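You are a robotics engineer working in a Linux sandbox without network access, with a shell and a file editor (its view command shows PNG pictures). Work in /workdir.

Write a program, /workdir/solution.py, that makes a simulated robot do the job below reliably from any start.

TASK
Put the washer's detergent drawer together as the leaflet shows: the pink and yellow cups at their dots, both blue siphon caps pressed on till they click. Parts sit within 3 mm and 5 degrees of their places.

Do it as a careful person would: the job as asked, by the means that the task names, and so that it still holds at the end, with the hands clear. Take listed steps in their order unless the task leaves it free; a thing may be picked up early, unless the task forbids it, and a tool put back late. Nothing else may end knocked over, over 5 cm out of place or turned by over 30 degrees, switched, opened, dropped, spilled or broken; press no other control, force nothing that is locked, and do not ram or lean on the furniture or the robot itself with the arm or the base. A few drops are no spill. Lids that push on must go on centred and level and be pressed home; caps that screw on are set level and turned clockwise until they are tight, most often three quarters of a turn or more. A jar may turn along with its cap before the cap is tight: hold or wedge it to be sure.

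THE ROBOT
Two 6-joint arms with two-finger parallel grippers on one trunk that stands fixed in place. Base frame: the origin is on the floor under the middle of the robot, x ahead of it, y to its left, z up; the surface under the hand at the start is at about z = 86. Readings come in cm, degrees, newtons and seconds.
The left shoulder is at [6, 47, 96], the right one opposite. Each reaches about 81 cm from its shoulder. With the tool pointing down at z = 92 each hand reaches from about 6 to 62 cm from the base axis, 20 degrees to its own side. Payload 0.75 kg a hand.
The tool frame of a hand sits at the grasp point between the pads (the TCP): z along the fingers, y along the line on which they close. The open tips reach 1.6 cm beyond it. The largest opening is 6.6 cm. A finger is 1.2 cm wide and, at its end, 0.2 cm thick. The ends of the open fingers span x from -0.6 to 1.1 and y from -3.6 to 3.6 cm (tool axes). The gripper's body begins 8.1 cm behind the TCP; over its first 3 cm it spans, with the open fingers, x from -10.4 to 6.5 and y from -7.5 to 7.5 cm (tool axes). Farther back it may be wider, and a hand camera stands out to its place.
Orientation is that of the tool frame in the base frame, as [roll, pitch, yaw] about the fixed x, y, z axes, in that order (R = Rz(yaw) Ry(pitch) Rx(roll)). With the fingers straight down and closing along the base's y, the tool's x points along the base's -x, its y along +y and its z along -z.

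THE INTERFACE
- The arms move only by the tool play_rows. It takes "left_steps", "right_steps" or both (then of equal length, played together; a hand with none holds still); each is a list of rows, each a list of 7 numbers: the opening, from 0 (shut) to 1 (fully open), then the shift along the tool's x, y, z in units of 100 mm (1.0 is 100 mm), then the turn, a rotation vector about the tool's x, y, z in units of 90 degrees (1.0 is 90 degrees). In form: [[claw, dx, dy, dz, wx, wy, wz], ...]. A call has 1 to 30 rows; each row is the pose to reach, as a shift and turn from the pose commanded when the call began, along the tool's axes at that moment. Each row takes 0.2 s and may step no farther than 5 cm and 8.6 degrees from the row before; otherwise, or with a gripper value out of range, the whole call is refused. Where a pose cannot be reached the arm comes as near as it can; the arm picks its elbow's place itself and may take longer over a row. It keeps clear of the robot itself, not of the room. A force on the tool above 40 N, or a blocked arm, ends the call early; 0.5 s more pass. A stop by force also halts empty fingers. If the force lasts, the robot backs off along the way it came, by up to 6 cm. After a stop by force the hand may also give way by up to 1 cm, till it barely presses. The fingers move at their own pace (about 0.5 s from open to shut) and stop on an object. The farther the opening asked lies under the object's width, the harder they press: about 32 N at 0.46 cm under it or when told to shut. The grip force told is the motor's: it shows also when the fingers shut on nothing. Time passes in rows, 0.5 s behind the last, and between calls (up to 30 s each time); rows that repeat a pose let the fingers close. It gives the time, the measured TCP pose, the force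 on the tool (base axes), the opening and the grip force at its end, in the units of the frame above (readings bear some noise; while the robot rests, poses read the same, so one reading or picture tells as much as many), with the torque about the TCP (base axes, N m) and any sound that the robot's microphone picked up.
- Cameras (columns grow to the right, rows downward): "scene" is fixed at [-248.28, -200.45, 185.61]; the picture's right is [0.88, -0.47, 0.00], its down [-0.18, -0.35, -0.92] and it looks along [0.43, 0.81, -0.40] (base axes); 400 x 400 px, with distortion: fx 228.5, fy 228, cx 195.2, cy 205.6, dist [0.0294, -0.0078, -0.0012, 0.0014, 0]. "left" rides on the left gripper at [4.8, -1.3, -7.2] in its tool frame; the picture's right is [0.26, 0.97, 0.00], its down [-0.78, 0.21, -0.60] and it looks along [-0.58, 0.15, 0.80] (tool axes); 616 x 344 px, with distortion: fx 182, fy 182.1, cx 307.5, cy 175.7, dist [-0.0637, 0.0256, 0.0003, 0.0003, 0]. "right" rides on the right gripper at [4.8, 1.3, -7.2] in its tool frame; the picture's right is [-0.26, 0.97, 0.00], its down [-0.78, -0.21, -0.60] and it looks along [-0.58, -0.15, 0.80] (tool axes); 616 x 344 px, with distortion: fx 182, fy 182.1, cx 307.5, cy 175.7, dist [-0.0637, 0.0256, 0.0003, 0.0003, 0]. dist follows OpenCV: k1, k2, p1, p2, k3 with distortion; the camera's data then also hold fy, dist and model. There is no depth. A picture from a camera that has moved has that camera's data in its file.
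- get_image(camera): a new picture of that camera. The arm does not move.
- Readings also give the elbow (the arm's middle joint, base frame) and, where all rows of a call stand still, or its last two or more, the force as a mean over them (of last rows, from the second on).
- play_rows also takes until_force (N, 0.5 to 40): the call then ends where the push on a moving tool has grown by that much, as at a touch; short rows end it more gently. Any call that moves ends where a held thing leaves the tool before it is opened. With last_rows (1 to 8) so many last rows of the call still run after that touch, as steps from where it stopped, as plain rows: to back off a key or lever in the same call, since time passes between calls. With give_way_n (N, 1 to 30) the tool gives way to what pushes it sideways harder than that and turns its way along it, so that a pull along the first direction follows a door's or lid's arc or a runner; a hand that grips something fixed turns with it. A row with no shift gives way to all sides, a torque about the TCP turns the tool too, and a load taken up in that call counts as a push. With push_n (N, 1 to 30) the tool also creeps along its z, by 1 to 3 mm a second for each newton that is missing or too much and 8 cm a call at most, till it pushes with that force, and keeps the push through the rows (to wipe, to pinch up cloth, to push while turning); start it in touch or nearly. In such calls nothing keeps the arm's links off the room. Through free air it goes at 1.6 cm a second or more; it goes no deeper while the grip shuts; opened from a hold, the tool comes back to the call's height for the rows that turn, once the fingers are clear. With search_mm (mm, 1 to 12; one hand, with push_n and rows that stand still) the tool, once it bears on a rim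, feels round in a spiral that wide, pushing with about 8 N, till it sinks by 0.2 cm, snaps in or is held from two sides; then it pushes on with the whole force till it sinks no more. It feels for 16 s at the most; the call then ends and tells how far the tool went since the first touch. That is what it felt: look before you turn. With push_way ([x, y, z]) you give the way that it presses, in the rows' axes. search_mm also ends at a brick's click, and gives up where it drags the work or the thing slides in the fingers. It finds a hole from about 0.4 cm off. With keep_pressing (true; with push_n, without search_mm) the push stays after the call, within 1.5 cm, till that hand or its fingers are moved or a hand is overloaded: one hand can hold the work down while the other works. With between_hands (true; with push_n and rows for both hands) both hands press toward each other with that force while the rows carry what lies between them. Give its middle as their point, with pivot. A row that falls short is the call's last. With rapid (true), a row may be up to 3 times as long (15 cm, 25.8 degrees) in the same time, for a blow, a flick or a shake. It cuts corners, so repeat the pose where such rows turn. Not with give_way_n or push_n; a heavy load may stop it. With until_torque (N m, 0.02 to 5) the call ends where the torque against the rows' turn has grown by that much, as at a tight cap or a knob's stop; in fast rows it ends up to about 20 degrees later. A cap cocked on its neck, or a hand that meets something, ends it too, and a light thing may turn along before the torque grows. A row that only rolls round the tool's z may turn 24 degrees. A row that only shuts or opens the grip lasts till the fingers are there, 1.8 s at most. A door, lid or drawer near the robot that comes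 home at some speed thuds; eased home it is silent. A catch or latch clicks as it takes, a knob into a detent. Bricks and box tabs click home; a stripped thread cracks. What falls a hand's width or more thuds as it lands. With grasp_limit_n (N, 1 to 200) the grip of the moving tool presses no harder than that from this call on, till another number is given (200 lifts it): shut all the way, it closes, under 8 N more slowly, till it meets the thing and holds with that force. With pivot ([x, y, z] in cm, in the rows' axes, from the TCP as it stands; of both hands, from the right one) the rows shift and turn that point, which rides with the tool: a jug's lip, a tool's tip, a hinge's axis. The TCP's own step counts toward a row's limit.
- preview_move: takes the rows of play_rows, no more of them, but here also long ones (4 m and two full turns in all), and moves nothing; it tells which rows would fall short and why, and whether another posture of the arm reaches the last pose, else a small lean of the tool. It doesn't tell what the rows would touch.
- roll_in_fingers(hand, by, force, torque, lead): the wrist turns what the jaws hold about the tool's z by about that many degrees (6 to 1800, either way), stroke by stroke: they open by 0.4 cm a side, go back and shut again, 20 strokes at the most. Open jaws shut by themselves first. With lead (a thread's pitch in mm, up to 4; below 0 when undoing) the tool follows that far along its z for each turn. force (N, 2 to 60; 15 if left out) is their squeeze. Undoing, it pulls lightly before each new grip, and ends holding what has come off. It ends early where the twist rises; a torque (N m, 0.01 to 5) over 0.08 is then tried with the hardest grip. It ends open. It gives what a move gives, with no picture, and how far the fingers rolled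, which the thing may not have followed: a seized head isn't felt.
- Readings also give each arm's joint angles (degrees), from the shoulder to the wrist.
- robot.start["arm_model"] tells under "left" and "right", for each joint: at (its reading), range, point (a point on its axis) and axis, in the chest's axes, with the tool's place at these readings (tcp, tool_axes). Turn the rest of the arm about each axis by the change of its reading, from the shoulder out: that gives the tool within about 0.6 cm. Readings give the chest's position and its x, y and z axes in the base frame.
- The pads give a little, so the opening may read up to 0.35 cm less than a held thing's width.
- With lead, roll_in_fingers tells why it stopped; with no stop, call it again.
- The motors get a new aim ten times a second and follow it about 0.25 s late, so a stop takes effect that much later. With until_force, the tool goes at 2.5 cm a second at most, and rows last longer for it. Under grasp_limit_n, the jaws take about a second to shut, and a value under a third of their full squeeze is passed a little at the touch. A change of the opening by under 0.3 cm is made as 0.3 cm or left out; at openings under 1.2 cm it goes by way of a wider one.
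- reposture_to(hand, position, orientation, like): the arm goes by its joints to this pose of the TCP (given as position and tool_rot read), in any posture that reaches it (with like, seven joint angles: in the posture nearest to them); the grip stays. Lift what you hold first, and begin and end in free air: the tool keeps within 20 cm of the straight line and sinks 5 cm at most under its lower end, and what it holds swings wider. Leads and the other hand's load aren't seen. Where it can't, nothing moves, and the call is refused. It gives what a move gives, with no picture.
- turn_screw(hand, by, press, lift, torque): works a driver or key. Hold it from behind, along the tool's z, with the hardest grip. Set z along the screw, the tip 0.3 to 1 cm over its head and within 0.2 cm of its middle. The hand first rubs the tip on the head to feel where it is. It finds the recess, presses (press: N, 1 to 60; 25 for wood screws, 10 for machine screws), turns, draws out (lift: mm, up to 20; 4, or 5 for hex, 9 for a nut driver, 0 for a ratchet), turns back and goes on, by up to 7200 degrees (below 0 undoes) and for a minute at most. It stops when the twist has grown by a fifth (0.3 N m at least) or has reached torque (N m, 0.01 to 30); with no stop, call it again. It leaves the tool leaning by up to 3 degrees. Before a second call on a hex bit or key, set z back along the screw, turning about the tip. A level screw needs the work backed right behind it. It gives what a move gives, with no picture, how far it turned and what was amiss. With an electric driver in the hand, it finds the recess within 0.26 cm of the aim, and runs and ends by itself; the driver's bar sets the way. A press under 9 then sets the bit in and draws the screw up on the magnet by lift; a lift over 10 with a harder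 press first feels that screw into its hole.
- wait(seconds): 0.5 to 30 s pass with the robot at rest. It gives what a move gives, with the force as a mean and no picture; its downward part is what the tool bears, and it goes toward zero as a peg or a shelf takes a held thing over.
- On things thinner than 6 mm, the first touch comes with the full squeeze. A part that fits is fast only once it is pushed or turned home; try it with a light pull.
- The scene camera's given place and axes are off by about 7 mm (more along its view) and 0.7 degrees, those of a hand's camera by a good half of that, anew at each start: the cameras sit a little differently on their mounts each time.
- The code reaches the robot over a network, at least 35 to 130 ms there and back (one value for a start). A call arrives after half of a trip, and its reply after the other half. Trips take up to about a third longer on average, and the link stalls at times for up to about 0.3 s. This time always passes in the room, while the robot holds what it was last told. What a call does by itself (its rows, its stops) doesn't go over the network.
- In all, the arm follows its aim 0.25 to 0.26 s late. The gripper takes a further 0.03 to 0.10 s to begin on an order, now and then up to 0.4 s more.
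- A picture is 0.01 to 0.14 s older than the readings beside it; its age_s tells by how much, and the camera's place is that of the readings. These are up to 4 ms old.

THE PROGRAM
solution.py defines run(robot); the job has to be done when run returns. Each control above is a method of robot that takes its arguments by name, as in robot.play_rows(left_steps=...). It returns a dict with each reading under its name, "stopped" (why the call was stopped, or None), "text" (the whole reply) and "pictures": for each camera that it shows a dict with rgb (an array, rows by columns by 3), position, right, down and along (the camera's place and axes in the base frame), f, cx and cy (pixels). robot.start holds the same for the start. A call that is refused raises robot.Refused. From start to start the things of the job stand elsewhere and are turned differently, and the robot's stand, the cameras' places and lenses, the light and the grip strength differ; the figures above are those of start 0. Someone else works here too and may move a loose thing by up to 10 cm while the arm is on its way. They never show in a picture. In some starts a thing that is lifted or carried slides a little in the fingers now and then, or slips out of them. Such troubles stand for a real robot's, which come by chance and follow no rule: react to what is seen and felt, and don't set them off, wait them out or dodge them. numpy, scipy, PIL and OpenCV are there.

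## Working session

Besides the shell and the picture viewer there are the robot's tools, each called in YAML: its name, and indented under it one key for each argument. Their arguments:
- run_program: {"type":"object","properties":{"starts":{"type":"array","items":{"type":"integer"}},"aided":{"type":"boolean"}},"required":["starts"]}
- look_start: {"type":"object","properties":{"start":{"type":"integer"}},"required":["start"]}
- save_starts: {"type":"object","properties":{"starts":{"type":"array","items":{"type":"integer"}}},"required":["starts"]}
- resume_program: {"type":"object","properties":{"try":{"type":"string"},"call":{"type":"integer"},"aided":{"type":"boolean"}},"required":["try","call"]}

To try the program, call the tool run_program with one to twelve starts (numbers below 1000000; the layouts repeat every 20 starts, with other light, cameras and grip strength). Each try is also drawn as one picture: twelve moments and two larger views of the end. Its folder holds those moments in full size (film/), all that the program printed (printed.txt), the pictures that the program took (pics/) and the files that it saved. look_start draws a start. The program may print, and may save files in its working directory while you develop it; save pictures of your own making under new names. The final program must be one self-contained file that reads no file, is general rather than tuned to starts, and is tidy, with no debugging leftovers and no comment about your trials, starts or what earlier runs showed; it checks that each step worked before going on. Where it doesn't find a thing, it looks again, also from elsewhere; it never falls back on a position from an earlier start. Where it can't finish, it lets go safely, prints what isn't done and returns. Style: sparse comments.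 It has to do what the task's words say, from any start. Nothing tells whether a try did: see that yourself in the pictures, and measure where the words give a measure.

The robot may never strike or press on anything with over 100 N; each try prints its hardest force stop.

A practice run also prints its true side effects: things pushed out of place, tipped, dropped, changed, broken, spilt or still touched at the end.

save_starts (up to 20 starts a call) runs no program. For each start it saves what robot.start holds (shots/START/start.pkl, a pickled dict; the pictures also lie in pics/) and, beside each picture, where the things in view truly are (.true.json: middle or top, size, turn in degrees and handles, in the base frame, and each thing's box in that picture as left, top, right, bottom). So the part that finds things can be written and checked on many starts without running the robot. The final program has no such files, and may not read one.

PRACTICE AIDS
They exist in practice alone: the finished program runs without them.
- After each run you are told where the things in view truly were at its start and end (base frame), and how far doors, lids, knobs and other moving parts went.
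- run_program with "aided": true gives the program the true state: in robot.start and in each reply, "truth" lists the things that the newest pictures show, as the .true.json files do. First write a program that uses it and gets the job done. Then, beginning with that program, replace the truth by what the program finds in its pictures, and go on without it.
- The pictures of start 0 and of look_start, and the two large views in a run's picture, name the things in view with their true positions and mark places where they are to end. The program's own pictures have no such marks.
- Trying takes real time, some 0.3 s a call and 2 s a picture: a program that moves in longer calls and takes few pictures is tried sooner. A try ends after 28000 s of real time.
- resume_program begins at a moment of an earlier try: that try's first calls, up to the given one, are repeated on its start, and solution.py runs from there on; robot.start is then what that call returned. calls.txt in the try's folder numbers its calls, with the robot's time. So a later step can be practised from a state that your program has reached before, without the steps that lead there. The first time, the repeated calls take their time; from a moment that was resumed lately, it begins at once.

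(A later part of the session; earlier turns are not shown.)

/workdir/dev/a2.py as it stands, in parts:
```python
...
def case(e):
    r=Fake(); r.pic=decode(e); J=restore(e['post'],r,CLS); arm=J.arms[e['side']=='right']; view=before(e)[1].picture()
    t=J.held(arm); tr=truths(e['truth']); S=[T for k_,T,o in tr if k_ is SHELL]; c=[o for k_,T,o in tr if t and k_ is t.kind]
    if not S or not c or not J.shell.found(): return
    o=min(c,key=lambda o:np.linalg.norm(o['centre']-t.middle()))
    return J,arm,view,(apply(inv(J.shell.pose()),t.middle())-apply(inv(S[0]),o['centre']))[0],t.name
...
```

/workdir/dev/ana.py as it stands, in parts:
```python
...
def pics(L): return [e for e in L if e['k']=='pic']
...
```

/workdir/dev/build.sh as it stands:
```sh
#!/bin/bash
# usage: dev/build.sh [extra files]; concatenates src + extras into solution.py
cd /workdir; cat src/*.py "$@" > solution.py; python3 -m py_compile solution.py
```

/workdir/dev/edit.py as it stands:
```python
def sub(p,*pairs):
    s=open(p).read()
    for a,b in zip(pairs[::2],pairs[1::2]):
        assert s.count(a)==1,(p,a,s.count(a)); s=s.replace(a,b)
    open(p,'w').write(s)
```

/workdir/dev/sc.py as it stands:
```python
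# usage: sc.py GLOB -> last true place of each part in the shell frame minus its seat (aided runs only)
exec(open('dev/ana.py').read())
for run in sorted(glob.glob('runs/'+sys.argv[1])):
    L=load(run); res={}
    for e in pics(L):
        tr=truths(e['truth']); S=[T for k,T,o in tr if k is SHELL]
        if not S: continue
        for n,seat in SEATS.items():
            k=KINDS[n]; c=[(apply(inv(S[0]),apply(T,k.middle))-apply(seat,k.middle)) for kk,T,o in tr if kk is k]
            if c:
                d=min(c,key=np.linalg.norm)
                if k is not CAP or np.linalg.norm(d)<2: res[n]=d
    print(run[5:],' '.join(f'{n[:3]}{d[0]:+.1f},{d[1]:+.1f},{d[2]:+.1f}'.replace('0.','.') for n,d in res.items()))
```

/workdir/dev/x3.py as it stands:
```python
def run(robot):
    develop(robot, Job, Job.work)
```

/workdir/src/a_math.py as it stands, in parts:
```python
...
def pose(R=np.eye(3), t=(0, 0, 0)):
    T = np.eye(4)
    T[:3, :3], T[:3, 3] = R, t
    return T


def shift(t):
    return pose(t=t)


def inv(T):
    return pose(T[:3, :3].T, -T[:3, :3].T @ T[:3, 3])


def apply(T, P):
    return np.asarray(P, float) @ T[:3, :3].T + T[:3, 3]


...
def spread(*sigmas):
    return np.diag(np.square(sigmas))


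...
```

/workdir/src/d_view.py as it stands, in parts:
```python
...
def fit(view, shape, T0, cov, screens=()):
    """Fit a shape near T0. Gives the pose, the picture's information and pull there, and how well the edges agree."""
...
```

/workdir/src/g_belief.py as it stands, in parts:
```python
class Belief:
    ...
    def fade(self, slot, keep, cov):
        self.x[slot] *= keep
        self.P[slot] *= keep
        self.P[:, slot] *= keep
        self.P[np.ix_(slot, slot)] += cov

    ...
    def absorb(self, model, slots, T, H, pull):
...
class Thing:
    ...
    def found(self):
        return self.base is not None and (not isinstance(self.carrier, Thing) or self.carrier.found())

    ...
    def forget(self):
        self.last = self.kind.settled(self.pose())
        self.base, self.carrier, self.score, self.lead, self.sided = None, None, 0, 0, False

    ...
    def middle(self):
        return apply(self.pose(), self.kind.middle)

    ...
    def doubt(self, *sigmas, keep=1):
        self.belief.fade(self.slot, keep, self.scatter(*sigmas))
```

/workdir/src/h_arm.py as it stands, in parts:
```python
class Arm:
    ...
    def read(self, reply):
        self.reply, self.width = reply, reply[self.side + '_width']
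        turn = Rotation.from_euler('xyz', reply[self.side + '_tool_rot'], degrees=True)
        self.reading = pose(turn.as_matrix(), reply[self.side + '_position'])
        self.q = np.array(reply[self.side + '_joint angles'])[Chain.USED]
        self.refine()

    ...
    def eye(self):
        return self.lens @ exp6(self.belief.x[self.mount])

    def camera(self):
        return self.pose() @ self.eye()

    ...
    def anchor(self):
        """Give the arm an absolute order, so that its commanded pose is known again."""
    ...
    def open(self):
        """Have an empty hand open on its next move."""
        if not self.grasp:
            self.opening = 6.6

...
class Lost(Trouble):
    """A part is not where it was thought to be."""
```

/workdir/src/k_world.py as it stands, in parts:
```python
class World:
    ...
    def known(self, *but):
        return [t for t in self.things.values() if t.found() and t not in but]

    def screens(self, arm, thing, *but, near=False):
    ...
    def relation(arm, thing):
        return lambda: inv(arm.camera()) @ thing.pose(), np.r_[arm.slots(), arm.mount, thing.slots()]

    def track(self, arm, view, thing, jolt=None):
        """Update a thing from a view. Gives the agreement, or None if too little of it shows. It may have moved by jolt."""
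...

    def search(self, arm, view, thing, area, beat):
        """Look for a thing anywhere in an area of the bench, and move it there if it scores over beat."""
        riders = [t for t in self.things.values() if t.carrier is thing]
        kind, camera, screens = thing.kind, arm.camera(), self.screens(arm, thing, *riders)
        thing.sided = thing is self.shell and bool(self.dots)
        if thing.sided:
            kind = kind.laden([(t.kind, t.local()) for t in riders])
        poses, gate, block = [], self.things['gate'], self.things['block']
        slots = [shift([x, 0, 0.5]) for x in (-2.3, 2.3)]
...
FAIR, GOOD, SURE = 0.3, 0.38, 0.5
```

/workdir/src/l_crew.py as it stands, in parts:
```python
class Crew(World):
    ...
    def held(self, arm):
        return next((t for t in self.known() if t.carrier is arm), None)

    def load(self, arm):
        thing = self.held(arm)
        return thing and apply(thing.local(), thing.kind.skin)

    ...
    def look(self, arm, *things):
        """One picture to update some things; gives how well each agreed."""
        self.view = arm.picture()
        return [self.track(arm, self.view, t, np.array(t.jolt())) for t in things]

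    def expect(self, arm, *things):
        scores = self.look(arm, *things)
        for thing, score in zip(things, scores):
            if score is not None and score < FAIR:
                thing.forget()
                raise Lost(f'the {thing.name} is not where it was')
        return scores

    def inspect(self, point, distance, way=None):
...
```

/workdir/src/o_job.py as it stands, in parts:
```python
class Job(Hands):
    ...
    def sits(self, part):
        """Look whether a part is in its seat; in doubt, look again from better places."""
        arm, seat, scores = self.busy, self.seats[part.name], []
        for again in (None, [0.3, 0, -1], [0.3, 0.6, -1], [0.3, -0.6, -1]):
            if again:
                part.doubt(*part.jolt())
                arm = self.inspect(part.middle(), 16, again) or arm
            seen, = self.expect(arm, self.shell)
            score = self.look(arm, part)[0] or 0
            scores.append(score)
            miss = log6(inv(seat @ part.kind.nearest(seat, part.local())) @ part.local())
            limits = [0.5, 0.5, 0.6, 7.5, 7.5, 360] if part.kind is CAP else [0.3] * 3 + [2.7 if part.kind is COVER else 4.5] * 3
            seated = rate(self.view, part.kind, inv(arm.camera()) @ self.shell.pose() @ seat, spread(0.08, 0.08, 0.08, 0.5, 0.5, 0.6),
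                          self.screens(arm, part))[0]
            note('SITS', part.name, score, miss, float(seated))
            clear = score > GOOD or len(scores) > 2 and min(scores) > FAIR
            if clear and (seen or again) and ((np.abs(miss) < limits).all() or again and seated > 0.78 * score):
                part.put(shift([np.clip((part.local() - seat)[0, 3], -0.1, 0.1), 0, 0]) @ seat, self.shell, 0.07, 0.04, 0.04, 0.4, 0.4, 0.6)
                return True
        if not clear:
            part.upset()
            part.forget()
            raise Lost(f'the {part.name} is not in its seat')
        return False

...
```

```bash
cd /workdir && export OMP_NUM_THREADS=1; python - <<'E'
exec(open('dev/edit.py').read())
sub('src/k_world.py','''    def search(self, arm, view, thing, area, beat):''','''    def anchor(self, arm, view):
        """The shell's walls look the same all along: try it shifted lengthwise, judging by the parts in it too. Tells whether it moved."""
        shell, base, along = self.shell, self.shell.base, self.shell.pose()[:3, 0]
        group, close = [t for t in self.known() if shell in (t, t.carrier)], spread(0.2, 0.15, 0.15, 0.7, 0.7, 0.7)

        def support(step):
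            shell.base = shift(step * along) @ base
            fits = [fit(view, t.kind.shape, inv(arm.camera()) @ t.pose(), close, self.screens(arm, t, near=True)) for t in group]
            shell.base = base
            return sum(found[4].weight @ (found[4].met - 0.3) for found in fits if found)

        now = max(map(support, (-0.5, 0, 0.5)))
        best, step = max((support(step), step) for far in np.arange(1.2, 10, 0.8) for step in (far, -far))
        note('ANCHOR', float(now), float(best), float(step))
        if best < max(now, 20) * 1.2 + 15:
            return False
        T = inv(arm.camera()) @ shift(step * along) @ shell.pose()
        self.belief.fade(arm.offsets, 1, np.eye(6))
        shell.doubt(step / 2, step / 2, 0, 0, 0, 2)
        self.belief.absorb(*self.relation(arm, shell), T, np.linalg.inv(4 * close), np.zeros(6))
        for thing in group[::-1]:
            self.track(arm, view, thing)
        note('SHIFTED')
        return True

    def search(self, arm, view, thing, area, beat):''')
sub('src/l_crew.py','''        scores = self.look(arm, *things)
        for thing, score in zip(things, scores):
            if score is not None and score < FAIR:
                thing.forget()
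                raise Lost(f'the {thing.name} is not where it was')
        return scores
''','''        """Look at a thing that ought to be in view; gives how well it agreed, or None if too little of it shows."""
        score, = self.look(arm, thing)
        if thing is self.shell and self.dots and self.anchor(arm, self.view):
            score = self.track(arm, self.view, thing)
        if score is not None and score < FAIR:
            thing.forget()
            raise Lost(f'the {thing.name} is not where it was')
        return score
''','def expect(self, arm, *things):','def expect(self, arm, thing):')
sub('src/o_job.py','seen, = self.expect(arm, self.shell)','seen = self.expect(arm, self.shell)','again and seated > 0.78 * score','again and seated > max(GOOD, 0.78 * score)')
E
grep -n "self.expect(" src/*.py | cut -c1-120; grep -n "def spread" -A3 src/a_math.py
cat > dev/a4.py <<'E'
__name__='x'
exec(open('dev/a2.py').read())
def note(*a): print('  ',*[round(x,2) if isinstance(x,float) else x for x in a])
for a in sys.argv[1:]:
    run,ns=a.split(':'); L=load(run)
    for n in ns.split(','):
        e=next(x for x in pics(L) if x['n']==int(n)); J,arm,view,err,name=case(e); t=J.held(arm); b=apply(inv(J.shell.pose()),t.middle()); t0=time.time()
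        J.anchor(arm,view); s=J.track(arm,view,J.shell); print(n,'err',round(err,2),'->',(apply(inv(J.shell.pose()),t.middle())-b+[err,0,0]).round(2),s,round(time.time()-t0,1))
E
head -5 dev/lay.py; dev/build.sh dev/harness.py dev/x3.py; python dev/a4.py 025_start63:317,351,352 020_start43:300 025_start53:377
```

```text
src/n_hands.py:19:        self.expect(arm, thing)
src/n_hands.py:25:        self.expect(arm, thing)
src/n_hands.py:83:        self.expect(arm, thing)
src/n_hands.py:92:        self.expect(arm, shell)
src/n_hands.py:144:        self.expect(arm, shell)
src/n_hands.py:175:        self.expect(arm, self.shell)
src/o_job.py:22:        self.expect(arm, shell)
src/o_job.py:44:                self.expect(arm, cap)
src/o_job.py:63:            seen = self.expect(arm, self.shell)
69:def spread(*sigmas):
70-    return np.diag(np.square(sigmas))
71-
72-
exec(open('dev/meas.py').read())
KIND={'detergent drawer shell':('shell',SHELL),'softener cup':('pink',CUPS['pink']),'bleach cup':('yellow',CUPS['yellow']),'cup cover':('cover',COVER),'front panel':('panel',PANEL),'siphon cap':('cap',CAP),'drying block':('block',BLOCK),'detergent drawer leaflet':('leaflet',LEAFLET),'liquid gate':('gate',GATE),'strainer plate':('strainer',STRAINER)}
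def true_pose(o):
    n,k=KIND[o['name']]; x,y,z=o['centre']
    if n=='leaflet': return at(x,y,o['yaw']+90,0)@pose(rot(Y,30),[-9.65,0,86.5])
   ANCHOR 67.96 160.13 -2.0
   SHIFTED
317 err -2.6 -> [-0.28  0.05  0.3 ] 0.39042503781712584 2.1
   ANCHOR 81.24 196.31 2.0
   SHIFTED
351 err 2.0 -> [-0.02  0.09  0.03] 0.7495377250593049 2.3
   ANCHOR 79.18 204.46 2.0
   SHIFTED
352 err 1.99 -> [-0.05  0.07  0.02] 0.7478182989098345 2.3
   ANCHOR 75.62 113.59 2.0
   SHIFTED
300 err 4.18 -> [ 2.41  0.   -0.04] 0.5368356970941053 1.6Traceback (most recent call last):
  File "/workdir/dev/a4.py", line 7, in <module>
    e=next(x for x in pics(L) if x['n']==int(n)); J,arm,view,err,name=case(e); t=J.held(arm); b=apply(inv(J.shell.pose()),t.middle()); t0=time.time()
                                                  ^^^^^^^^^^^^^^^^^^^
TypeError: cannot unpack non-iterable NoneType object
```

```bash
cd /workdir && export OMP_NUM_THREADS=1; cat dev/res.py; python dev/res.py 025_start63 366; tail -5 solution.py | cut -c1-200
```

```text
# usage: res.py RUN N [only]  -> solution.py that resumes at the last 'next' mark at or before call N
import pickle,sys,base64,zlib,subprocess,numpy as np
exec(open('dev/ana.py').read())
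L=load(sys.argv[1]); m=[e for e in L if e['k']=='mark' and e['name'].startswith('next') and e['n']<=int(sys.argv[2])][-1]
blob=base64.b64encode(zlib.compress(m['state'])).decode()
only=sys.argv[3:] 
open('dev/x4.py','w').write(f'''
def body(J):
    all(J.install(J.things[n]) for n in {only or list(SEATS)!r} if n not in J.done)
    if not {only!r}: J.leave()
    print(J.done, J.troubles, J.doubts)
def run(robot):
    develop(robot, Job, body, ({blob!r}, {m['n']}))
''')
subprocess.run(['dev/build.sh','dev/harness.py','dev/x4.py']); print('resume at',m['n'],m['name'])
resume at 366 next panel
    all(J.install(J.things[n]) for n in ['pink', 'yellow', 'cap 1', 'cap 2', 'cover', 'gate', 'strainer', 'panel'] if n not in J.done)
    if not []: J.leave()
    print(J.done, J.troubles, J.doubts)
def run(robot):
    develop(robot, Job, body, ('eJzMvXk0VW+8P24MGTLPSWSeZ8J+zElChmbzkMgUijI3SIZSVKJMoTLPRfZDCIUSoUJknuchU9/Pvd/79Fvr07LUXff+1nf/0V7nnH322dnP+7yH13CCSGJ7iQn+c/OPEYwg9ImJYHb1dnH3Fbe0dTtvL+7ifc7rrPX589a+
```

resume_program:
  try: "025_start63"
  call: 366
  aided: true

```text
start 63: the program ran to its end; ended at 709 s after 51 calls; force stops 0; side effects: none; picture: runs/026_start63/film.png
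truly, at the start (base frame, cm): detergent drawer shell middle [43.2, 16.2, 88.6], turned -101.0 degrees; softener cup middle [27.5, 30.0, 87.7], turned 29.0 degrees; bleach cup middle [28.9, 19.0, 87.7], turned 61.0 degrees; liquid gate middle [31.5, -12.1, 89.4], turned -104.0 degrees; strainer plate middle [30.4, -16.6, 89.4], turned -104.0 degrees; cup cover middle [44.4, -12.0, 87.2], turned -91.0 degrees; front panel middle [37.9, -5.1, 89.5], turned 1.0 degrees; siphon cap middle [27.3, 4.0, 86.9], turned -110.0 degrees; siphon cap middle [28.7, -4.8, 86.9], turned 147.0 degrees; drying block middle [30.9, -14.4, 86.8], turned -104.0 degrees; bath thermometer middle [55.0, 30.6, 86.8], turned -90.0 degrees; denture middle [58.8, 12.2, 86.7], turned -75.0 degrees; battery tester middle [57.0, -1.0, 87.9], turned -90.0 degrees; brush head middle [68.8, 20.0, 107.5], turned to -0.0 degrees (shut 0.0, open 360.0); top middle right bench drawer middle [44.0, 8.4, 71.1], slid to 0.0 (shut 0.0, open 36.8); electric toothbrush middle [70.0, 20.0, 97.2], turned -90.0 degrees
truly, at the end (base frame, cm): detergent drawer shell middle [43.4, 15.6, 88.6], turned -102.0 degrees; softener cup middle [47.4, 21.1, 88.1], turned 78.0 degrees; bleach cup middle [46.0, 14.2, 88.1], turned 78.0 degrees; liquid gate middle [40.7, 17.7, 89.4], turned -102.0 degrees; strainer plate middle [44.3, 6.0, 89.3], turned 78.0 degrees; cup cover middle [46.7, 17.6, 91.7], turned -102.0 degrees; front panel middle [45.8, 27.1, 89.5], turned -102.0 degrees; siphon cap middle [47.4, 21.1, 89.0], turned 149.0 degrees; siphon cap middle [46.0, 14.2, 89.0], turned -71.0 degrees; detergent drawer leaflet middle [39.4, -43.5, 99.3], turned -91.0 degrees; drying block middle [31.1, -14.3, 86.8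], turned -104.0 degrees; water jug middle [58.6, 45.2, 94.0], turned -150.0 degrees; bath thermometer middle [55.0, 30.6, 86.8], turned -90.0 degrees; wet hairbrush middle [56.0, -30.1, 87.6], turned -84.0 degrees
truly, parts that move: brush head turns from 0 (shut) to 360 (open) degrees: -0 at the start, -0 to -0 on the way, -0 at the end; top middle right bench drawer slides from 0 (shut) to 368 (open) mm: 0 at the start, 0 to 0 on the way, 0 at the end; top middle left bench drawer slides from 0 (shut) to 368 (open) mm: 0 at the start, 0 to 0 on the way, 0 at the end; top right bench drawer slides from 0 (shut) to 368 (open) mm: 0 at the start, 0 to 0 on the way, 0 at the end; thermometer button slides from 0 (shut) to 4 (open) mm: -0 at the start, -0 to -0 on the way, -0 at the end; toothbrush button slides from 0 (shut) to 4 (open) mm: -0 at the start, -0 to -0 on the way, -0 at the end
['pink', 'yellow', 'cap 1', 'cap 2', 'cover', 'gate', 'strainer', 'panel'] ['the cap 2 is not where it was', 'the gate is not where it was', 'the panel is not in its seat'] {}
```

```bash
cd /workdir && dev/build.sh dev/harness.py dev/x3.py; cat > dev/ok.sh <<'E'
#!/bin/bash
# usage: ok.sh NNN : offsets, snaps and troubles of a batch
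cd /workdir; export OMP_NUM_THREADS=1
python dev/sc.py "$1_*" | cut -c5-
for d in runs/$1_*; do echo ${d#runs/} snaps $(grep -c 'snap' $d/notes.txt) shifted $(grep -c SHIFTED $d/notes.txt) $(grep TROUBLE $d/notes.txt | sed 's/TROUBLE the//' | cut -c1-60); done
E
chmod +x dev/ok.sh
```

```text
(no output)
```

run_program:
  starts: [59,60,61,62,64,65,66,68,69,70,71,72]
  aided: true

```text
start 59: the program ran to its end; ended at 629 s after 399 calls; force stops 0; side effects: none; picture: runs/027_start59/film.png
truly, at the start (base frame, cm): detergent drawer shell middle [54.0, 16.7, 88.6], turned -83.0 degrees; softener cup middle [41.3, 30.2, 87.7], turned -102.0 degrees; bleach cup middle [38.7, 20.8, 87.7], turned -73.0 degrees; liquid gate middle [38.5, -5.1, 89.4], turned -88.0 degrees; strainer plate middle [38.6, -9.7, 89.4], turned -88.0 degrees; cup cover middle [61.5, -6.1, 87.2], turned -178.0 degrees; front panel middle [47.1, -4.1, 89.5], turned -2.0 degrees; siphon cap middle [38.0, 6.4, 86.9], turned 131.0 degrees; siphon cap middle [37.8, 12.0, 86.9], turned -125.0 degrees; drying block middle [38.5, -7.4, 86.8], turned -88.0 degrees; detergent drawer leaflet middle [47.2, -37.1, 99.3], turned -90.0 degrees; bath thermometer middle [65.0, 35.6, 86.8], turned -90.0 degrees; denture middle [68.8, 17.2, 86.7], turned -75.0 degrees; top middle right bench drawer middle [54.0, 13.4, 71.1], slid to 0.0 (shut 0.0, open 36.8)
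truly, at the end (base frame, cm): detergent drawer shell middle [51.9, 18.5, 88.6], turned -18.0 degrees; softener cup middle [47.0, 23.1, 88.1], turned -18.0 degrees; bleach cup middle [53.6, 21.0, 88.1], turned -18.0 degrees; liquid gate middle [49.5, 16.2, 89.4], turned -18.0 degrees; strainer plate middle [61.6, 18.4, 89.3], turned -18.0 degrees; cup cover middle [50.2, 22.0, 91.7], turned -18.0 degrees; front panel middle [40.7, 22.1, 89.5], turned -18.0 degrees; siphon cap middle [47.0, 23.1, 89.0], turned -105.0 degrees; siphon cap middle [53.6, 21.0, 89.0], turned -44.0 degrees; detergent drawer leaflet middle [47.2, -37.1, 99.3], turned -90.0 degrees
truly, parts that move: top middle right bench drawer slides from 0 (shut) to 368 (open) mm: 0 at the start, 0 to 0 on the way, 0 at the end; thermometer button slides from 0 (shut) to 4 (open) mm: -0 at the start, -0 to -0 on the way, -0 at the end; toothbrush button slides from 0 (shut) to 4 (open) mm: -0 at the start, -0 to -0 on the way, -0 at the end; brush head turns from 0 (shut) to 360 (open) degrees: -0 at the start, -0 to -0 on the way, -0 at the end; top right bench drawer slides from 0 (shut) to 368 (open) mm: 0 at the start, 0 to 0 on the way, 0 at the end
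All parts are fitted.

start 60: the program ran to its end; ended at 572 s after 336 calls; force stops 0; side effects: none; picture: runs/027_start60/film.png
truly, at the start (base frame, cm): detergent drawer shell middle [48.5, 22.6, 88.6], turned 88.0 degrees; softener cup middle [34.9, 24.5, 87.7], turned 176.0 degrees; bleach cup middle [33.2, 16.6, 87.7], turned -88.0 degrees; liquid gate middle [36.2, -11.6, 89.4], turned -114.0 degrees; strainer plate middle [34.4, -15.8, 89.4], turned -114.0 degrees; cup cover middle [52.3, -8.6, 87.2], turned -95.0 degrees; front panel middle [44.2, -10.3, 89.5], turned 2.0 degrees; siphon cap middle [32.1, 9.7, 86.9], turned -28.0 degrees; siphon cap middle [36.7, -0.5, 86.9], turned -27.0 degrees; drying block middle [35.3, -13.7, 86.8], turned -114.0 degrees; bath thermometer middle [60.0, 30.6, 86.8], turned -90.0 degrees; denture middle [63.8, 12.2, 86.7], turned -75.0 degrees; brush head middle [73.8, 20.0, 107.5], turned to -0.0 degrees (shut 0.0, open 360.0); battery tester middle [62.0, -1.0, 87.9], turned -90.0 degrees; water jug middle [63.6, 45.2, 94.0], turned -150.0 degrees; detergent drawer leaflet middle [43.4, -43.7, 99.3], turned -90.0 degrees
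truly, at the end (base frame, cm): detergent drawer shell middle [33.8, 4.2, 88.6], turned 84.0 degrees; softener cup middle [30.4, -1.5, 88.1], turned -96.0 degrees; bleach cup middle [31.2, 5.4, 88.1], turned -96.0 degrees; liquid gate middle [36.6, 2.3, 89.4], turned -96.0 degrees; strainer plate middle [32.0, 13.7, 89.4], turned -96.0 degrees; cup cover middle [30.7, 1.9, 91.7], turned -96.0 degrees; front panel middle [32.6, -7.5, 89.5], turned 84.0 degrees; siphon cap middle [30.4, -1.5, 89.0], turned 78.0 degrees; siphon cap middle [31.2, 5.4, 89.0], turned 89.0 degrees; detergent drawer leaflet middle [43.4, -43.7, 99.3], turned -90.0 degrees; drying block middle [35.2, -14.0, 86.8], turned -114.0 degrees
truly, parts that move: brush head turns from 0 (shut) to 360 (open) degrees: -0 at the start, -0 to -0 on the way, -0 at the end; top middle right bench drawer slides from 0 (shut) to 368 (open) mm: 0 at the start, 0 to 0 on the way, 0 at the end; thermometer button slides from 0 (shut) to 4 (open) mm: -0 at the start, -0 to -0 on the way, -0 at the end; toothbrush button slides from 0 (shut) to 4 (open) mm: -0 at the start, -0 to -0 on the way, -0 at the end; top right bench drawer slides from 0 (shut) to 368 (open) mm: 0 at the start, 0 to 0 on the way, 0 at the end
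All parts are fitted.

start 61: the program ran to its end; ended at 235 s after 86 calls; force stops 0; side effects: none; picture: runs/027_start61/film.png
truly, at the start (base frame, cm): detergent drawer shell middle [42.5, 22.5, 88.6], turned -95.0 degrees; softener cup middle [40.3, 40.2, 87.7], turned -72.0 degrees; bleach cup middle [28.8, 28.1, 87.7], turned -85.0 degrees; liquid gate middle [32.0, 2.3, 89.4], turned -91.0 degrees; strainer plate middle [31.9, -2.3, 89.4], turned -91.0 degrees; cup cover middle [45.2, 0.8, 87.2], turned -95.0 degrees; front panel middle [38.3, -3.4, 89.5], turned 0.0 degrees; siphon cap middle [26.4, 14.9, 86.9], turned -122.0 degrees; siphon cap middle [24.1, 7.1, 86.9], turned -16.0 degrees; drying block middle [32.0, 0.0, 86.8], turned -91.0 degrees; bath thermometer middle [55.0, 40.6, 86.8], turned -90.0 degrees; detergent drawer leaflet middle [39.1, -34.0, 99.3], turned -91.0 degrees; brush head middle [68.8, 30.0, 107.5], turned to -0.0 degrees (shut 0.0, open 360.0); denture middle [58.8, 22.2, 86.7], turned -75.0 degrees; water jug middle [58.6, 55.2, 94.0], turned -150.0 degrees; battery tester middle [57.0, 9.0, 87.9], turned -90.0 degrees
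truly, at the end (base frame, cm): detergent drawer shell middle [42.4, 22.5, 88.6], turned -95.0 degrees; bleach cup middle [40.0, 23.4, 91.6], turned -95.0 degrees; liquid gate middle [32.0, 2.3, 89.4], turned -91.0 degrees; strainer plate middle [31.9, -2.3, 89.4], turned -91.0 degrees; cup cover middle [45.2, 0.8, 87.2], turned -95.0 degrees; front panel middle [38.3, -3.4, 89.5], turned 0.0 degrees; siphon cap middle [26.4, 14.9, 86.9], turned -122.0 degrees; siphon cap middle [24.1, 7.1, 86.9], turned -16.0 degrees; detergent drawer leaflet middle [39.1, -34.0, 99.3], turned -91.0 degrees; water jug middle [58.6, 55.2, 94.0], turned -150.0 degrees
truly, parts that move: brush head turns from 0 (shut) to 360 (open) degrees: -0 at the start, -0 to -0 on the way, -0 at the end; thermometer button slides from 0 (shut) to 4 (open) mm: -0 at the start, -0 to -0 on the way, -0 at the end; top middle right bench drawer slides from 0 (shut) to 368 (open) mm: 0 at the start, 0 to 0 on the way, 0 at the end; toothbrush button slides from 0 (shut) to 4 (open) mm: -0 at the start, -0 to -0 on the way, -0 at the end; top middle left bench drawer slides from 0 (shut) to 368 (open) mm: 0 at the start, 0 to 0 on the way, 0 at the end
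Not done: yellow, cap 1, cap 2, cover, gate, strainer, panel. Last trouble: no way to handle the yellow.

start 62: the program ran to its end; ended at 1177 s after 608 calls; force stops 0; side effects: none; picture: runs/027_start62/film.png
truly, at the start (base frame, cm): detergent drawer shell middle [52.3, 13.3, 88.6], turned -91.0 degrees; softener cup middle [39.0, 27.0, 87.7], turned 128.0 degrees; bleach cup middle [39.0, 10.6, 87.7], turned -90.0 degrees; liquid gate middle [39.2, -9.6, 89.4], turned -85.0 degrees; strainer plate middle [39.6, -14.2, 89.4], turned -85.0 degrees; cup cover middle [56.6, -8.8, 87.2], turned -89.0 degrees; front panel middle [48.4, -11.1, 89.5], turned -8.0 degrees; siphon cap middle [35.5, 1.9, 86.9], turned -120.0 degrees; siphon cap middle [40.7, 1.0, 86.9], turned -128.0 degrees; drying block middle [39.4, -11.9, 86.8], turned -85.0 degrees; bath thermometer middle [65.0, 30.6, 86.8], turned -90.0 degrees; detergent drawer leaflet middle [48.4, -43.7, 99.3], turned -90.0 degrees; denture middle [68.8, 12.2, 86.7], turned -75.0 degrees; top middle right bench drawer middle [54.0, 8.4, 71.1], slid to 0.0 (shut 0.0, open 36.8)
truly, at the end (base frame, cm): detergent drawer shell middle [45.5, 3.7, 88.6], turned -156.0 degrees; softener cup middle [52.3, 3.5, 88.1], turned 25.0 degrees; bleach cup middle [45.9, 0.7, 88.1], turned -156.0 degrees; liquid gate middle [45.7, 7.1, 89.4], turned -156.0 degrees; strainer plate middle [38.3, -2.8, 89.4], turned -156.0 degrees; cup cover middle [49.1, 2.1, 91.7], turned -156.0 degrees; front panel middle [56.3, 8.5, 89.5], turned -156.0 degrees; siphon cap middle [45.9, 0.7, 89.0], turned 163.0 degrees; siphon cap middle [52.3, 3.5, 89.0], turned 37.0 degrees; detergent drawer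 leaflet middle [48.4, -43.7, 99.3], turned -90.0 degrees; drying block middle [39.4, -12.0, 86.8], turned -85.0 degrees
truly, parts that move: top middle right bench drawer slides from 0 (shut) to 368 (open) mm: 0 at the start, 0 to 0 on the way, 0 at the end; thermometer button slides from 0 (shut) to 4 (open) mm: -0 at the start, -0 to -0 on the way, -0 at the end; top middle left bench drawer slides from 0 (shut) to 368 (open) mm: 0 at the start, 0 to 0 on the way, 0 at the end; toothbrush button slides from 0 (shut) to 4 (open) mm: -0 at the start, -0 to -0 on the way, -0 at the end; brush head turns from 0 (shut) to 360 (open) degrees: -0 at the start, -0 to -0 on the way, -0 at the end; top right bench drawer slides from 0 (shut) to 368 (open) mm: 0 at the start, 0 to 0 on the way, 0 at the end
All parts are fitted.

start 64: the program ran to its end; ended at 814 s after 440 calls; force stops 0; side effects: none; picture: runs/027_start64/film.png
truly, at the start (base frame, cm): detergent drawer shell middle [53.8, 10.1, 88.6], turned -97.0 degrees; softener cup middle [38.2, 27.3, 87.7], turned -115.0 degrees; bleach cup middle [40.6, 15.7, 87.7], turned -108.0 degrees; liquid gate middle [45.0, -10.2, 89.4], turned -94.0 degrees; strainer plate middle [44.7, -14.8, 89.4], turned -94.0 degrees; cup cover middle [58.9, -13.4, 87.2], turned -175.0 degrees; front panel middle [43.7, -4.9, 89.5], turned -88.0 degrees; siphon cap middle [40.0, 8.5, 86.9], turned -72.0 degrees; drying block middle [44.9, -12.5, 86.8], turned -94.0 degrees; detergent drawer leaflet middle [48.9, -41.7, 99.3], turned -91.0 degrees
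truly, at the end (base frame, cm): detergent drawer shell middle [42.8, 3.6, 88.6], turned -175.0 degrees; softener cup middle [49.3, 1.2, 88.1], turned -175.0 degrees; bleach cup middle [42.3, 0.7, 88.1], turned -175.0 degrees; liquid gate middle [44.1, 6.7, 89.4], turned 5.0 degrees; strainer plate middle [33.9, -0.1, 89.3], turned 5.0 degrees; cup cover middle [45.7, 0.9, 91.7], turned -175.0 degrees; front panel middle [54.6, 4.7, 89.5], turned -174.0 degrees; siphon cap middle [49.3, 1.2, 89.1], turned -115.0 degrees; siphon cap middle [42.3, 0.7, 89.0], turned -75.0 degrees; detergent drawer leaflet middle [48.9, -41.7, 99.3], turned -91.0 degrees; drying block middle [44.7, -13.0, 86.8], turned -95.0 degrees
truly, parts that move: top middle right bench drawer slides from 0 (shut) to 368 (open) mm: 0 at the start, 0 to 0 on the way, 0 at the end; top middle left bench drawer slides from 0 (shut) to 368 (open) mm: 0 at the start, 0 to 0 on the way, 0 at the end; brush head turns from 0 (shut) to 360 (open) degrees: -0 at the start, -0 to -0 on the way, -0 at the end; thermometer button slides from 0 (shut) to 4 (open) mm: -0 at the start, -0 to -0 on the way, -0 at the end; toothbrush button slides from 0 (shut) to 4 (open) mm: -0 at the start, -0 to -0 on the way, -0 at the end; humidifier lid turns from 0 (shut) to 105 (open) degrees: -0 at the start, -0 to -0 on the way, -0 at the end; humidifier dial turns from 0 (shut) to 90 (open) degrees: 0 at the start, 0 to 0 on the way, 0 at the end; next dose button slides from 0 (shut) to 4 (open) mm: -0 at the start, -0 to -0 on the way, -0 at the end
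The cap 1 was pressed, but not heard to click.

start 65: the program ran to its end; ended at 649 s after 402 calls; force stops 0; side effects: none; picture: runs/027_start65/film.png
truly, at the start (base frame, cm): detergent drawer shell middle [41.0, 13.0, 88.6], turned -89.0 degrees; softener cup middle [29.0, 24.1, 87.7], turned -95.0 degrees; bleach cup middle [29.4, 14.1, 87.7], turned -88.0 degrees; liquid gate middle [31.1, -6.1, 89.4], turned -110.0 degrees; strainer plate middle [29.5, -10.4, 89.4], turned -110.0 degrees; cup cover middle [51.0, -12.5, 87.2], turned 0.0 degrees; front panel middle [39.7, -12.0, 89.5], turned 4.0 degrees; siphon cap middle [31.5, 8.3, 87.8], turned -75.0 degrees; siphon cap middle [25.1, 6.4, 86.9], turned -107.0 degrees; drying block middle [30.3, -8.2, 86.8], turned -110.0 degrees; bath thermometer middle [55.0, 30.6, 86.8], turned -90.0 degrees; brush head middle [68.8, 20.0, 107.5], turned to -0.0 degrees (shut 0.0, open 360.0); water jug middle [58.6, 45.2, 94.0], turned -150.0 degrees; battery tester middle [57.0, -1.0, 87.9], turned -90.0 degrees; electric toothbrush middle [70.0, 20.0, 97.2], turned -90.0 degrees; rinse cup middle [69.0, 31.5, 91.0], turned -90.0 degrees
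truly, at the end (base frame, cm): detergent drawer shell middle [39.6, 8.4, 88.6], turned 45.0 degrees; softener cup middle [33.3, 6.0, 88.1], turned 45.0 degrees; liquid gate middle [40.7, 5.1, 89.4], turned -135.0 degrees; strainer plate middle [44.1, 16.9, 89.3], turned -134.0 degrees; cup cover middle [35.7, 8.6, 91.7], turned 45.0 degrees; front panel middle [31.4, -0.1, 89.5], turned 46.0 degrees; siphon cap middle [38.2, 10.9, 89.0], turned 113.0 degrees; detergent drawer leaflet middle [38.4, -43.7, 99.3], turned -90.0 degrees; water jug middle [58.6, 45.2, 94.0], turned -150.0 degrees; bath thermometer middle [55.0, 30.6, 86.8], turned -90.0 degrees; drying block middle [30.3, -8.1, 86.8], turned -110.0 degrees; wet hairbrush middle [56.0, -30.1, 87.6], turned -84.0 degrees
truly, parts that move: brush head turns from 0 (shut) to 360 (open) degrees: -0 at the start, -0 to -0 on the way, -0 at the end; thermometer button slides from 0 (shut) to 4 (open) mm: -0 at the start, -0 to -0 on the way, -0 at the end; top middle right bench drawer slides from 0 (shut) to 368 (open) mm: 0 at the start, 0 to 0 on the way, 0 at the end; toothbrush button slides from 0 (shut) to 4 (open) mm: -0 at the start, -0 to -0 on the way, -0 at the end; top middle left bench drawer slides from 0 (shut) to 368 (open) mm: 0 at the start, 0 to 0 on the way, 0 at the end; next dose button slides from 0 (shut) to 4 (open) mm: -0 at the start, -0 to -0 on the way, -0 at the end; top right bench drawer slides from 0 (shut) to 368 (open) mm: 0 at the start, 0 to 0 on the way, 0 at the end
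All parts are fitted.

start 66: the program ran to its end; ended at 781 s after 399 calls; force stops 0; side effects: none; picture: runs/027_start66/film.png
truly, at the start (base frame, cm): detergent drawer shell middle [47.1, 7.8, 88.6], turned -86.0 degrees; softener cup middle [45.7, 24.7, 87.7], turned -101.0 degrees; bleach cup middle [35.8, 6.5, 87.7], turned 9.0 degrees; liquid gate middle [34.0, -18.1, 89.4], turned -79.0 degrees; strainer plate middle [34.9, -22.6, 89.4], turned -79.0 degrees; cup cover middle [51.0, -14.7, 87.2], turned -89.0 degrees; front panel middle [42.9, -15.9, 89.5], turned -11.0 degrees; siphon cap middle [37.6, -6.6, 86.9], turned 92.0 degrees; siphon cap middle [31.9, -3.9, 86.9], turned 62.0 degrees; drying block middle [34.5, -20.3, 86.8], turned -79.0 degrees; detergent drawer leaflet middle [42.7, -49.0, 99.3], turned -90.0 degrees; battery tester middle [62.0, -6.0, 87.9], turned -90.0 degrees; wet hairbrush middle [61.0, -35.1, 87.6], turned -84.0 degrees; bath thermometer middle [60.0, 25.6, 86.8], turned -90.0 degrees; denture middle [63.8, 7.2, 86.7], turned -75.0 degrees; dosing cup middle [69.0, -23.0, 88.0], turned -90.0 degrees
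truly, at the end (base frame, cm): detergent drawer shell middle [34.3, 8.6, 88.6], turned 89.0 degrees; bleach cup middle [31.4, 9.4, 88.1], turned -91.0 degrees; liquid gate middle [37.2, 7.0, 89.4], turned -91.0 degrees; strainer plate middle [31.5, 17.9, 89.3], turned -91.0 degrees; cup cover middle [31.3, 5.9, 91.7], turned -91.0 degrees; front panel middle [34.2, -3.2, 89.5], turned 89.0 degrees; siphon cap middle [31.4, 9.4, 89.0], turned -107.0 degrees; detergent drawer leaflet middle [42.7, -49.0, 99.3], turned -90.0 degrees; drying block middle [34.4, -20.4, 86.8], turned -79.0 degrees
truly, parts that move: top middle right bench drawer slides from 0 (shut) to 368 (open) mm: 0 at the start, 0 to 0 on the way, 0 at the end; thermometer button slides from 0 (shut) to 4 (open) mm: -0 at the start, -0 to -0 on the way, -0 at the end; toothbrush button slides from 0 (shut) to 4 (open) mm: -0 at the start, -0 to -0 on the way, -0 at the end; brush head turns from 0 (shut) to 360 (open) degrees: -0 at the start, -0 to -0 on the way, -0 at the end; top right bench drawer slides from 0 (shut) to 368 (open) mm: 0 at the start, 0 to 0 on the way, 0 at the end
All parts are fitted.

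start 68: the program ran to its end; ended at 654 s after 363 calls; force stops 0; side effects: none; picture: runs/027_start68/film.png
truly, at the start (base frame, cm): detergent drawer shell middle [43.2, 8.5, 88.6], turned -98.0 degrees; softener cup middle [30.6, 21.7, 87.7], turned -113.0 degrees; bleach cup middle [30.8, 11.1, 87.7], turned -93.0 degrees; liquid gate middle [30.1, -16.3, 89.4], turned -82.0 degrees; strainer plate middle [30.7, -20.8, 89.4], turned -82.0 degrees; cup cover middle [46.3, -15.5, 87.2], turned -91.0 degrees; front panel middle [39.1, -13.5, 89.5], turned 1.0 degrees; siphon cap middle [27.5, -3.8, 86.9], turned -17.0 degrees; siphon cap middle [27.4, 1.3, 86.9], turned 79.0 degrees; drying block middle [30.4, -18.5, 86.8], turned -82.0 degrees; detergent drawer leaflet middle [38.9, -48.6, 99.3], turned -93.0 degrees; battery tester middle [57.0, -6.0, 87.9], turned -90.0 degrees; bath thermometer middle [55.0, 25.6, 86.8], turned -90.0 degrees; denture middle [58.8, 7.2, 86.7], turned -75.0 degrees; wet hairbrush middle [56.0, -35.1, 87.6], turned -84.0 degrees; dosing cup middle [64.0, -23.0, 88.0], turned -90.0 degrees
truly, at the end (base frame, cm): detergent drawer shell middle [33.5, 4.4, 88.6], turned -6.0 degrees; softener cup middle [27.6, 7.9, 88.1], turned -6.0 degrees; bleach cup middle [34.7, 7.2, 88.1], turned -5.0 degrees; liquid gate middle [31.6, 1.5, 89.3], turned -6.0 degrees; strainer plate middle [43.0, 6.3, 89.3], turned -5.0 degrees; cup cover middle [31.2, 7.4, 91.7], turned -6.0 degrees; front panel middle [21.8, 5.5, 89.5], turned -6.0 degrees; siphon cap middle [27.6, 7.9, 89.0], turned 113.0 degrees; detergent drawer leaflet middle [38.9, -48.6, 99.3], turned -93.0 degrees; drying block middle [30.4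, -18.6, 86.8], turned -82.0 degrees; water jug middle [58.6, 40.2, 94.0], turned -150.0 degrees; wet hairbrush middle [56.0, -35.1, 87.6], turned -84.0 degrees
truly, parts that move: brush head turns from 0 (shut) to 360 (open) degrees: -0 at the start, -0 to -0 on the way, -0 at the end; thermometer button slides from 0 (shut) to 4 (open) mm: -0 at the start, -0 to -0 on the way, -0 at the end; top middle right bench drawer slides from 0 (shut) to 368 (open) mm: 0 at the start, 0 to 0 on the way, 0 at the end; toothbrush button slides from 0 (shut) to 4 (open) mm: -0 at the start, -0 to -0 on the way, -0 at the end; top right bench drawer slides from 0 (shut) to 368 (open) mm: 0 at the start, 0 to 0 on the way, 0 at the end
All parts are fitted.

start 69: the program ran to its end; ended at 711 s after 411 calls; force stops 0; side effects: none; picture: runs/027_start69/film.png
truly, at the start (base frame, cm): detergent drawer shell middle [43.2, 9.5, 88.6], turned -99.0 degrees; softener cup middle [28.0, 23.3, 87.7], turned -139.0 degrees; bleach cup middle [28.1, 12.1, 87.7], turned -83.0 degrees; liquid gate middle [30.8, -12.5, 89.4], turned -78.0 degrees; strainer plate middle [31.8, -17.0, 89.4], turned -78.0 degrees; cup cover middle [45.7, -12.5, 87.2], turned -90.0 degrees; front panel middle [39.7, -13.1, 89.5], turned 0.0 degrees; siphon cap middle [30.2, 1.7, 86.9], turned -108.0 degrees; siphon cap middle [29.9, -5.1, 86.9], turned 129.0 degrees; drying block middle [31.3, -14.7, 86.8], turned -78.0 degrees; battery tester middle [57.0, -1.0, 87.9], turned -90.0 degrees; denture middle [58.8, 12.2, 86.7], turned -75.0 degrees; detergent drawer leaflet middle [38.4, -43.7, 99.3], turned -90.0 degrees; bath thermometer middle [55.0, 30.6, 86.8],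 turned -90.0 degrees; top middle right bench drawer middle [44.0, 8.4, 71.1], slid to 0.0 (shut 0.0, open 36.8); wet hairbrush middle [56.0, -30.1, 87.6], turned -84.0 degrees
truly, at the end (base frame, cm): detergent drawer shell middle [33.6, 5.0, 88.6], turned 4.0 degrees; softener cup middle [27.4, 7.5, 88.1], turned 4.0 degrees; bleach cup middle [34.4, 7.9, 88.1], turned 3.0 degrees; liquid gate middle [32.2, 1.9, 89.3], turned 4.0 degrees; strainer plate middle [42.7, 8.3, 89.3], turned 4.0 degrees; cup cover middle [30.8, 7.7, 91.7], turned 4.0 degrees; front panel middle [21.9, 4.2, 89.5], turned 4.0 degrees; siphon cap middle [27.4, 7.5, 89.0], turned 20.0 degrees; detergent drawer leaflet middle [38.4, -43.7, 99.3], turned -90.0 degrees; drying block middle [31.3, -14.7, 86.8], turned -77.0 degrees; water jug middle [58.6, 45.2, 94.0], turned -150.0 degrees; wet hairbrush middle [56.0, -30.1, 87.6], turned -84.0 degrees; thermometer button middle [55.0, 26.2, 87.9], slid to -0.0 (shut 0.0, open 0.4); bath thermometer middle [55.0, 30.6, 86.8], turned -90.0 degrees
truly, parts that move: top middle right bench drawer slides from 0 (shut) to 368 (open) mm: 0 at the start, 0 to 0 on the way, 0 at the end; brush head turns from 0 (shut) to 360 (open) degrees: -0 at the start, -0 to -0 on the way, -0 at the end; thermometer button slides from 0 (shut) to 4 (open) mm: -0 at the start, -0 to -0 on the way, -0 at the end; toothbrush button slides from 0 (shut) to 4 (open) mm: -0 at the start, -0 to -0 on the way, -0 at the end; top right bench drawer slides from 0 (shut) to 368 (open) mm: 0 at the start, 0 to 0 on the way, 0 at the end
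All parts are fitted.

start 70: the program ran to its end; ended at 805 s after 413 calls; force stops 0; side effects: none; picture: runs/027_start70/film.png
truly, at the start (base frame, cm): detergent drawer shell middle [43.7, 13.0, 88.6], turned -89.0 degrees; softener cup middle [32.7, 25.6, 87.7], turned -83.0 degrees; bleach cup middle [30.5, 14.9, 87.7], turned -61.0 degrees; liquid gate middle [30.4, -9.1, 89.4], turned -74.0 degrees; strainer plate middle [31.7, -13.5, 89.4], turned -74.0 degrees; cup cover middle [46.0, -11.0, 87.2], turned -87.0 degrees; front panel middle [38.2, -12.6, 89.5], turned -1.0 degrees; siphon cap middle [29.3, 2.2, 86.9], turned -30.0 degrees; siphon cap middle [32.3, -3.1, 86.9], turned -162.0 degrees; drying block middle [31.1, -11.3, 86.8], turned -74.0 degrees; bath thermometer middle [55.0, 30.6, 86.8], turned -90.0 degrees; denture middle [58.8, 12.2, 86.7], turned -75.0 degrees; detergent drawer leaflet middle [36.8, -43.6, 99.3], turned -87.0 degrees; battery tester middle [57.0, -1.0, 87.9], turned -90.0 degrees; brush head middle [68.8, 20.0, 107.5], turned to -0.0 degrees (shut 0.0, open 360.0); top middle right bench drawer middle [44.0, 8.4, 71.1], slid to 0.0 (shut 0.0, open 36.8)
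truly, at the end (base frame, cm): detergent drawer shell middle [30.9, 10.1, 88.6], turned 101.0 degrees; softener cup middle [29.3, 3.5, 88.1], turned 101.0 degrees; bleach cup middle [28.0, 10.4, 88.1], turned 101.0 degrees; liquid gate middle [34.1, 9.2, 89.3], turned -79.0 degrees; strainer plate middle [26.4, 18.7, 89.4], turned 101.0 degrees; cup cover middle [28.7, 7.0, 91.7], turned -79.0 degrees; front panel middle [33.2, -1.5, 89.5], turned 101.0 degrees; siphon cap middle [29.3, 3.5, 89.0], turned -72.0 degrees; siphon cap middle [28.0, 10.4, 89.0], turned 68.0 degrees; detergent drawer leaflet middle [36.8, -43.6, 99.3], turned -87.0 degrees; drying block middle [31.0, -11.3, 86.8], turned -74.0 degrees; water jug middle [58.6, 45.2, 94.0], turned -150.0 degrees; thermometer button middle [55.0, 26.2, 87.9], slid to -0.0 (shut 0.0, open 0.4); bath thermometer middle [55.0, 30.6, 86.8], turned -90.0 degrees; wet hairbrush middle [56.0, -30.1, 87.6], turned -84.0 degrees
truly, parts that move: brush head turns from 0 (shut) to 360 (open) degrees: -0 at the start, -0 to -0 on the way, -0 at the end; top middle right bench drawer slides from 0 (shut) to 368 (open) mm: 0 at the start, 0 to 0 on the way, 0 at the end; thermometer button slides from 0 (shut) to 4 (open) mm: -0 at the start, -0 to -0 on the way, -0 at the end; toothbrush button slides from 0 (shut) to 4 (open) mm: -0 at the start, -0 to -0 on the way, -0 at the end; top right bench drawer slides from 0 (shut) to 368 (open) mm: 0 at the start, 0 to 0 on the way, 0 at the end
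All parts are fitted.

start 71: the program ran to its end; ended at 695 s after 457 calls; force stops 0; side effects: none; picture: runs/027_start71/film.png
truly, at the start (base frame, cm): detergent drawer shell middle [49.0, 20.0, 88.6], turned -90.0 degrees; softener cup middle [36.0, 27.1, 87.7], turned -81.0 degrees; bleach cup middle [36.8, 19.0, 87.7], turned -110.0 degrees; liquid gate middle [36.1, -1.5, 89.4], turned -86.0 degrees; strainer plate middle [36.5, -6.1, 89.4], turned -86.0 degrees; cup cover middle [50.3, -7.7, 87.2], turned -90.0 degrees; front panel middle [43.1, -8.9, 89.5], turned -1.0 degrees; siphon cap middle [41.0, 3.6, 86.9], turned -18.0 degrees; siphon cap middle [29.3, 12.4, 86.9], turned -122.0 degrees; drying block middle [36.3, -3.8, 86.8], turned -86.0 degrees; bath thermometer middle [60.0, 35.6, 86.8], turned -90.0 degrees; denture middle [63.8, 17.2, 86.7], turned -75.0 degrees; water jug middle [63.6, 50.2, 94.0], turned -150.0 degrees; detergent drawer leaflet middle [42.7, -39.0, 99.3], turned -90.0 degrees; brush head middle [73.8, 25.0, 107.5], turned to -0.0 degrees (shut 0.0, open 360.0); battery tester middle [62.0, 4.0, 87.9], turned -90.0 degrees
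truly, at the end (base frame, cm): detergent drawer shell middle [45.9, 20.4, 88.6], turned -99.0 degrees; softener cup middle [49.6, 26.1, 88.1], turned -99.0 degrees; bleach cup middle [48.6, 19.1, 88.1], turned -99.0 degrees; liquid gate middle [43.1, 22.4, 89.4], turned -99.0 degrees; strainer plate middle [47.4, 10.8, 89.3], turned -99.0 degrees; cup cover middle [49.2, 22.5, 91.7], turned -99.0 degrees; front panel middle [47.6, 32.0, 89.5], turned -99.0 degrees; siphon cap middle [48.6, 19.1, 89.0], turned 4.0 degrees; siphon cap middle [49.6, 26.1, 89.0], turned -147.0 degrees; detergent drawer leaflet middle [42.7, -39.0, 99.3], turned -90.0 degrees
truly, parts that move: brush head turns from 0 (shut) to 360 (open) degrees: -0 at the start, -0 to -0 on the way, -0 at the end; top middle right bench drawer slides from 0 (shut) to 368 (open) mm: 0 at the start, 0 to 0 on the way, 0 at the end; toothbrush button slides from 0 (shut) to 4 (open) mm: -0 at the start, -0 to -0 on the way, -0 at the end; thermometer button slides from 0 (shut) to 4 (open) mm: -0 at the start, -0 to -0 on the way, -0 at the end; top right bench drawer slides from 0 (shut) to 368 (open) mm: 0 at the start, 0 to 0 on the way, 0 at the end
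All parts are fitted.

start 72: the program ran to its end; ended at 668 s after 379 calls; force stops 0; side effects: none; picture: runs/027_start72/film.png
truly, at the start (base frame, cm): detergent drawer shell middle [47.5, 12.0, 88.6], turned -91.0 degrees; softener cup middle [35.4, 29.4, 87.7], turned -120.0 degrees; bleach cup middle [35.0, 14.1, 87.7], turned -72.0 degrees; liquid gate middle [36.2, -11.7, 89.4], turned -89.0 degrees; strainer plate middle [36.3, -16.3, 89.4], turned -89.0 degrees; cup cover middle [50.7, -12.5, 87.2], turned -90.0 degrees; front panel middle [44.0, -11.9, 89.5], turned -6.0 degrees; siphon cap middle [34.6, 6.8, 86.9], turned 127.0 degrees; siphon cap middle [36.8, -3.0, 86.9], turned 6.0 degrees; drying block middle [36.3, -14.0, 86.8], turned -89.0 degrees; detergent drawer leaflet middle [43.4, -43.7, 99.3], turned -90.0 degrees; bath thermometer middle [60.0, 30.6, 86.8], turned -90.0 degrees; battery tester middle [62.0, -1.0, 87.9], turned -90.0 degrees; denture middle [63.8, 12.2, 86.7], turned -75.0 degrees; brush head middle [73.8, 20.0, 107.5], turned to -0.0 degrees (shut 0.0, open 360.0)
truly, at the end (base frame, cm): detergent drawer shell middle [33.3, 6.3, 88.6], turned 90.0 degrees; softener cup middle [30.5, 0.0, 88.1], turned 91.0 degrees; bleach cup middle [30.4, 7.0, 88.1], turned 91.0 degrees; strainer plate middle [30.3, 15.5, 89.3], turned 90.0 degrees; cup cover middle [30.4, 3.6, 91.7], turned 90.0 degrees; front panel middle [33.4, -5.5, 89.5], turned 90.0 degrees; siphon cap middle [30.5, 0.0, 89.0], turned 28.0 degrees; detergent drawer leaflet middle [43.4, -43.7, 99.3], turned -90.0 degrees; drying block middle [36.2, -13.9, 86.8], turned -89.0 degrees
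truly, parts that move: brush head turns from 0 (shut) to 360 (open) degrees: -0 at the start, -0 to -0 on the way, -0 at the end; top middle right bench drawer slides from 0 (shut) to 368 (open) mm: 0 at the start, 0 to 0 on the way, 0 at the end; top middle left bench drawer slides from 0 (shut) to 368 (open) mm: 0 at the start, 0 to 0 on the way, 0 at the end; thermometer button slides from 0 (shut) to 4 (open) mm: -0 at the start, -0 to -0 on the way, -0 at the end; toothbrush button slides from 0 (shut) to 4 (open) mm: -0 at the start, -0 to -0 on the way, -0 at the end; top right bench drawer slides from 0 (shut) to 368 (open) mm: 0 at the start, 0 to 0 on the way, 0 at the end
All parts are fitted.
```

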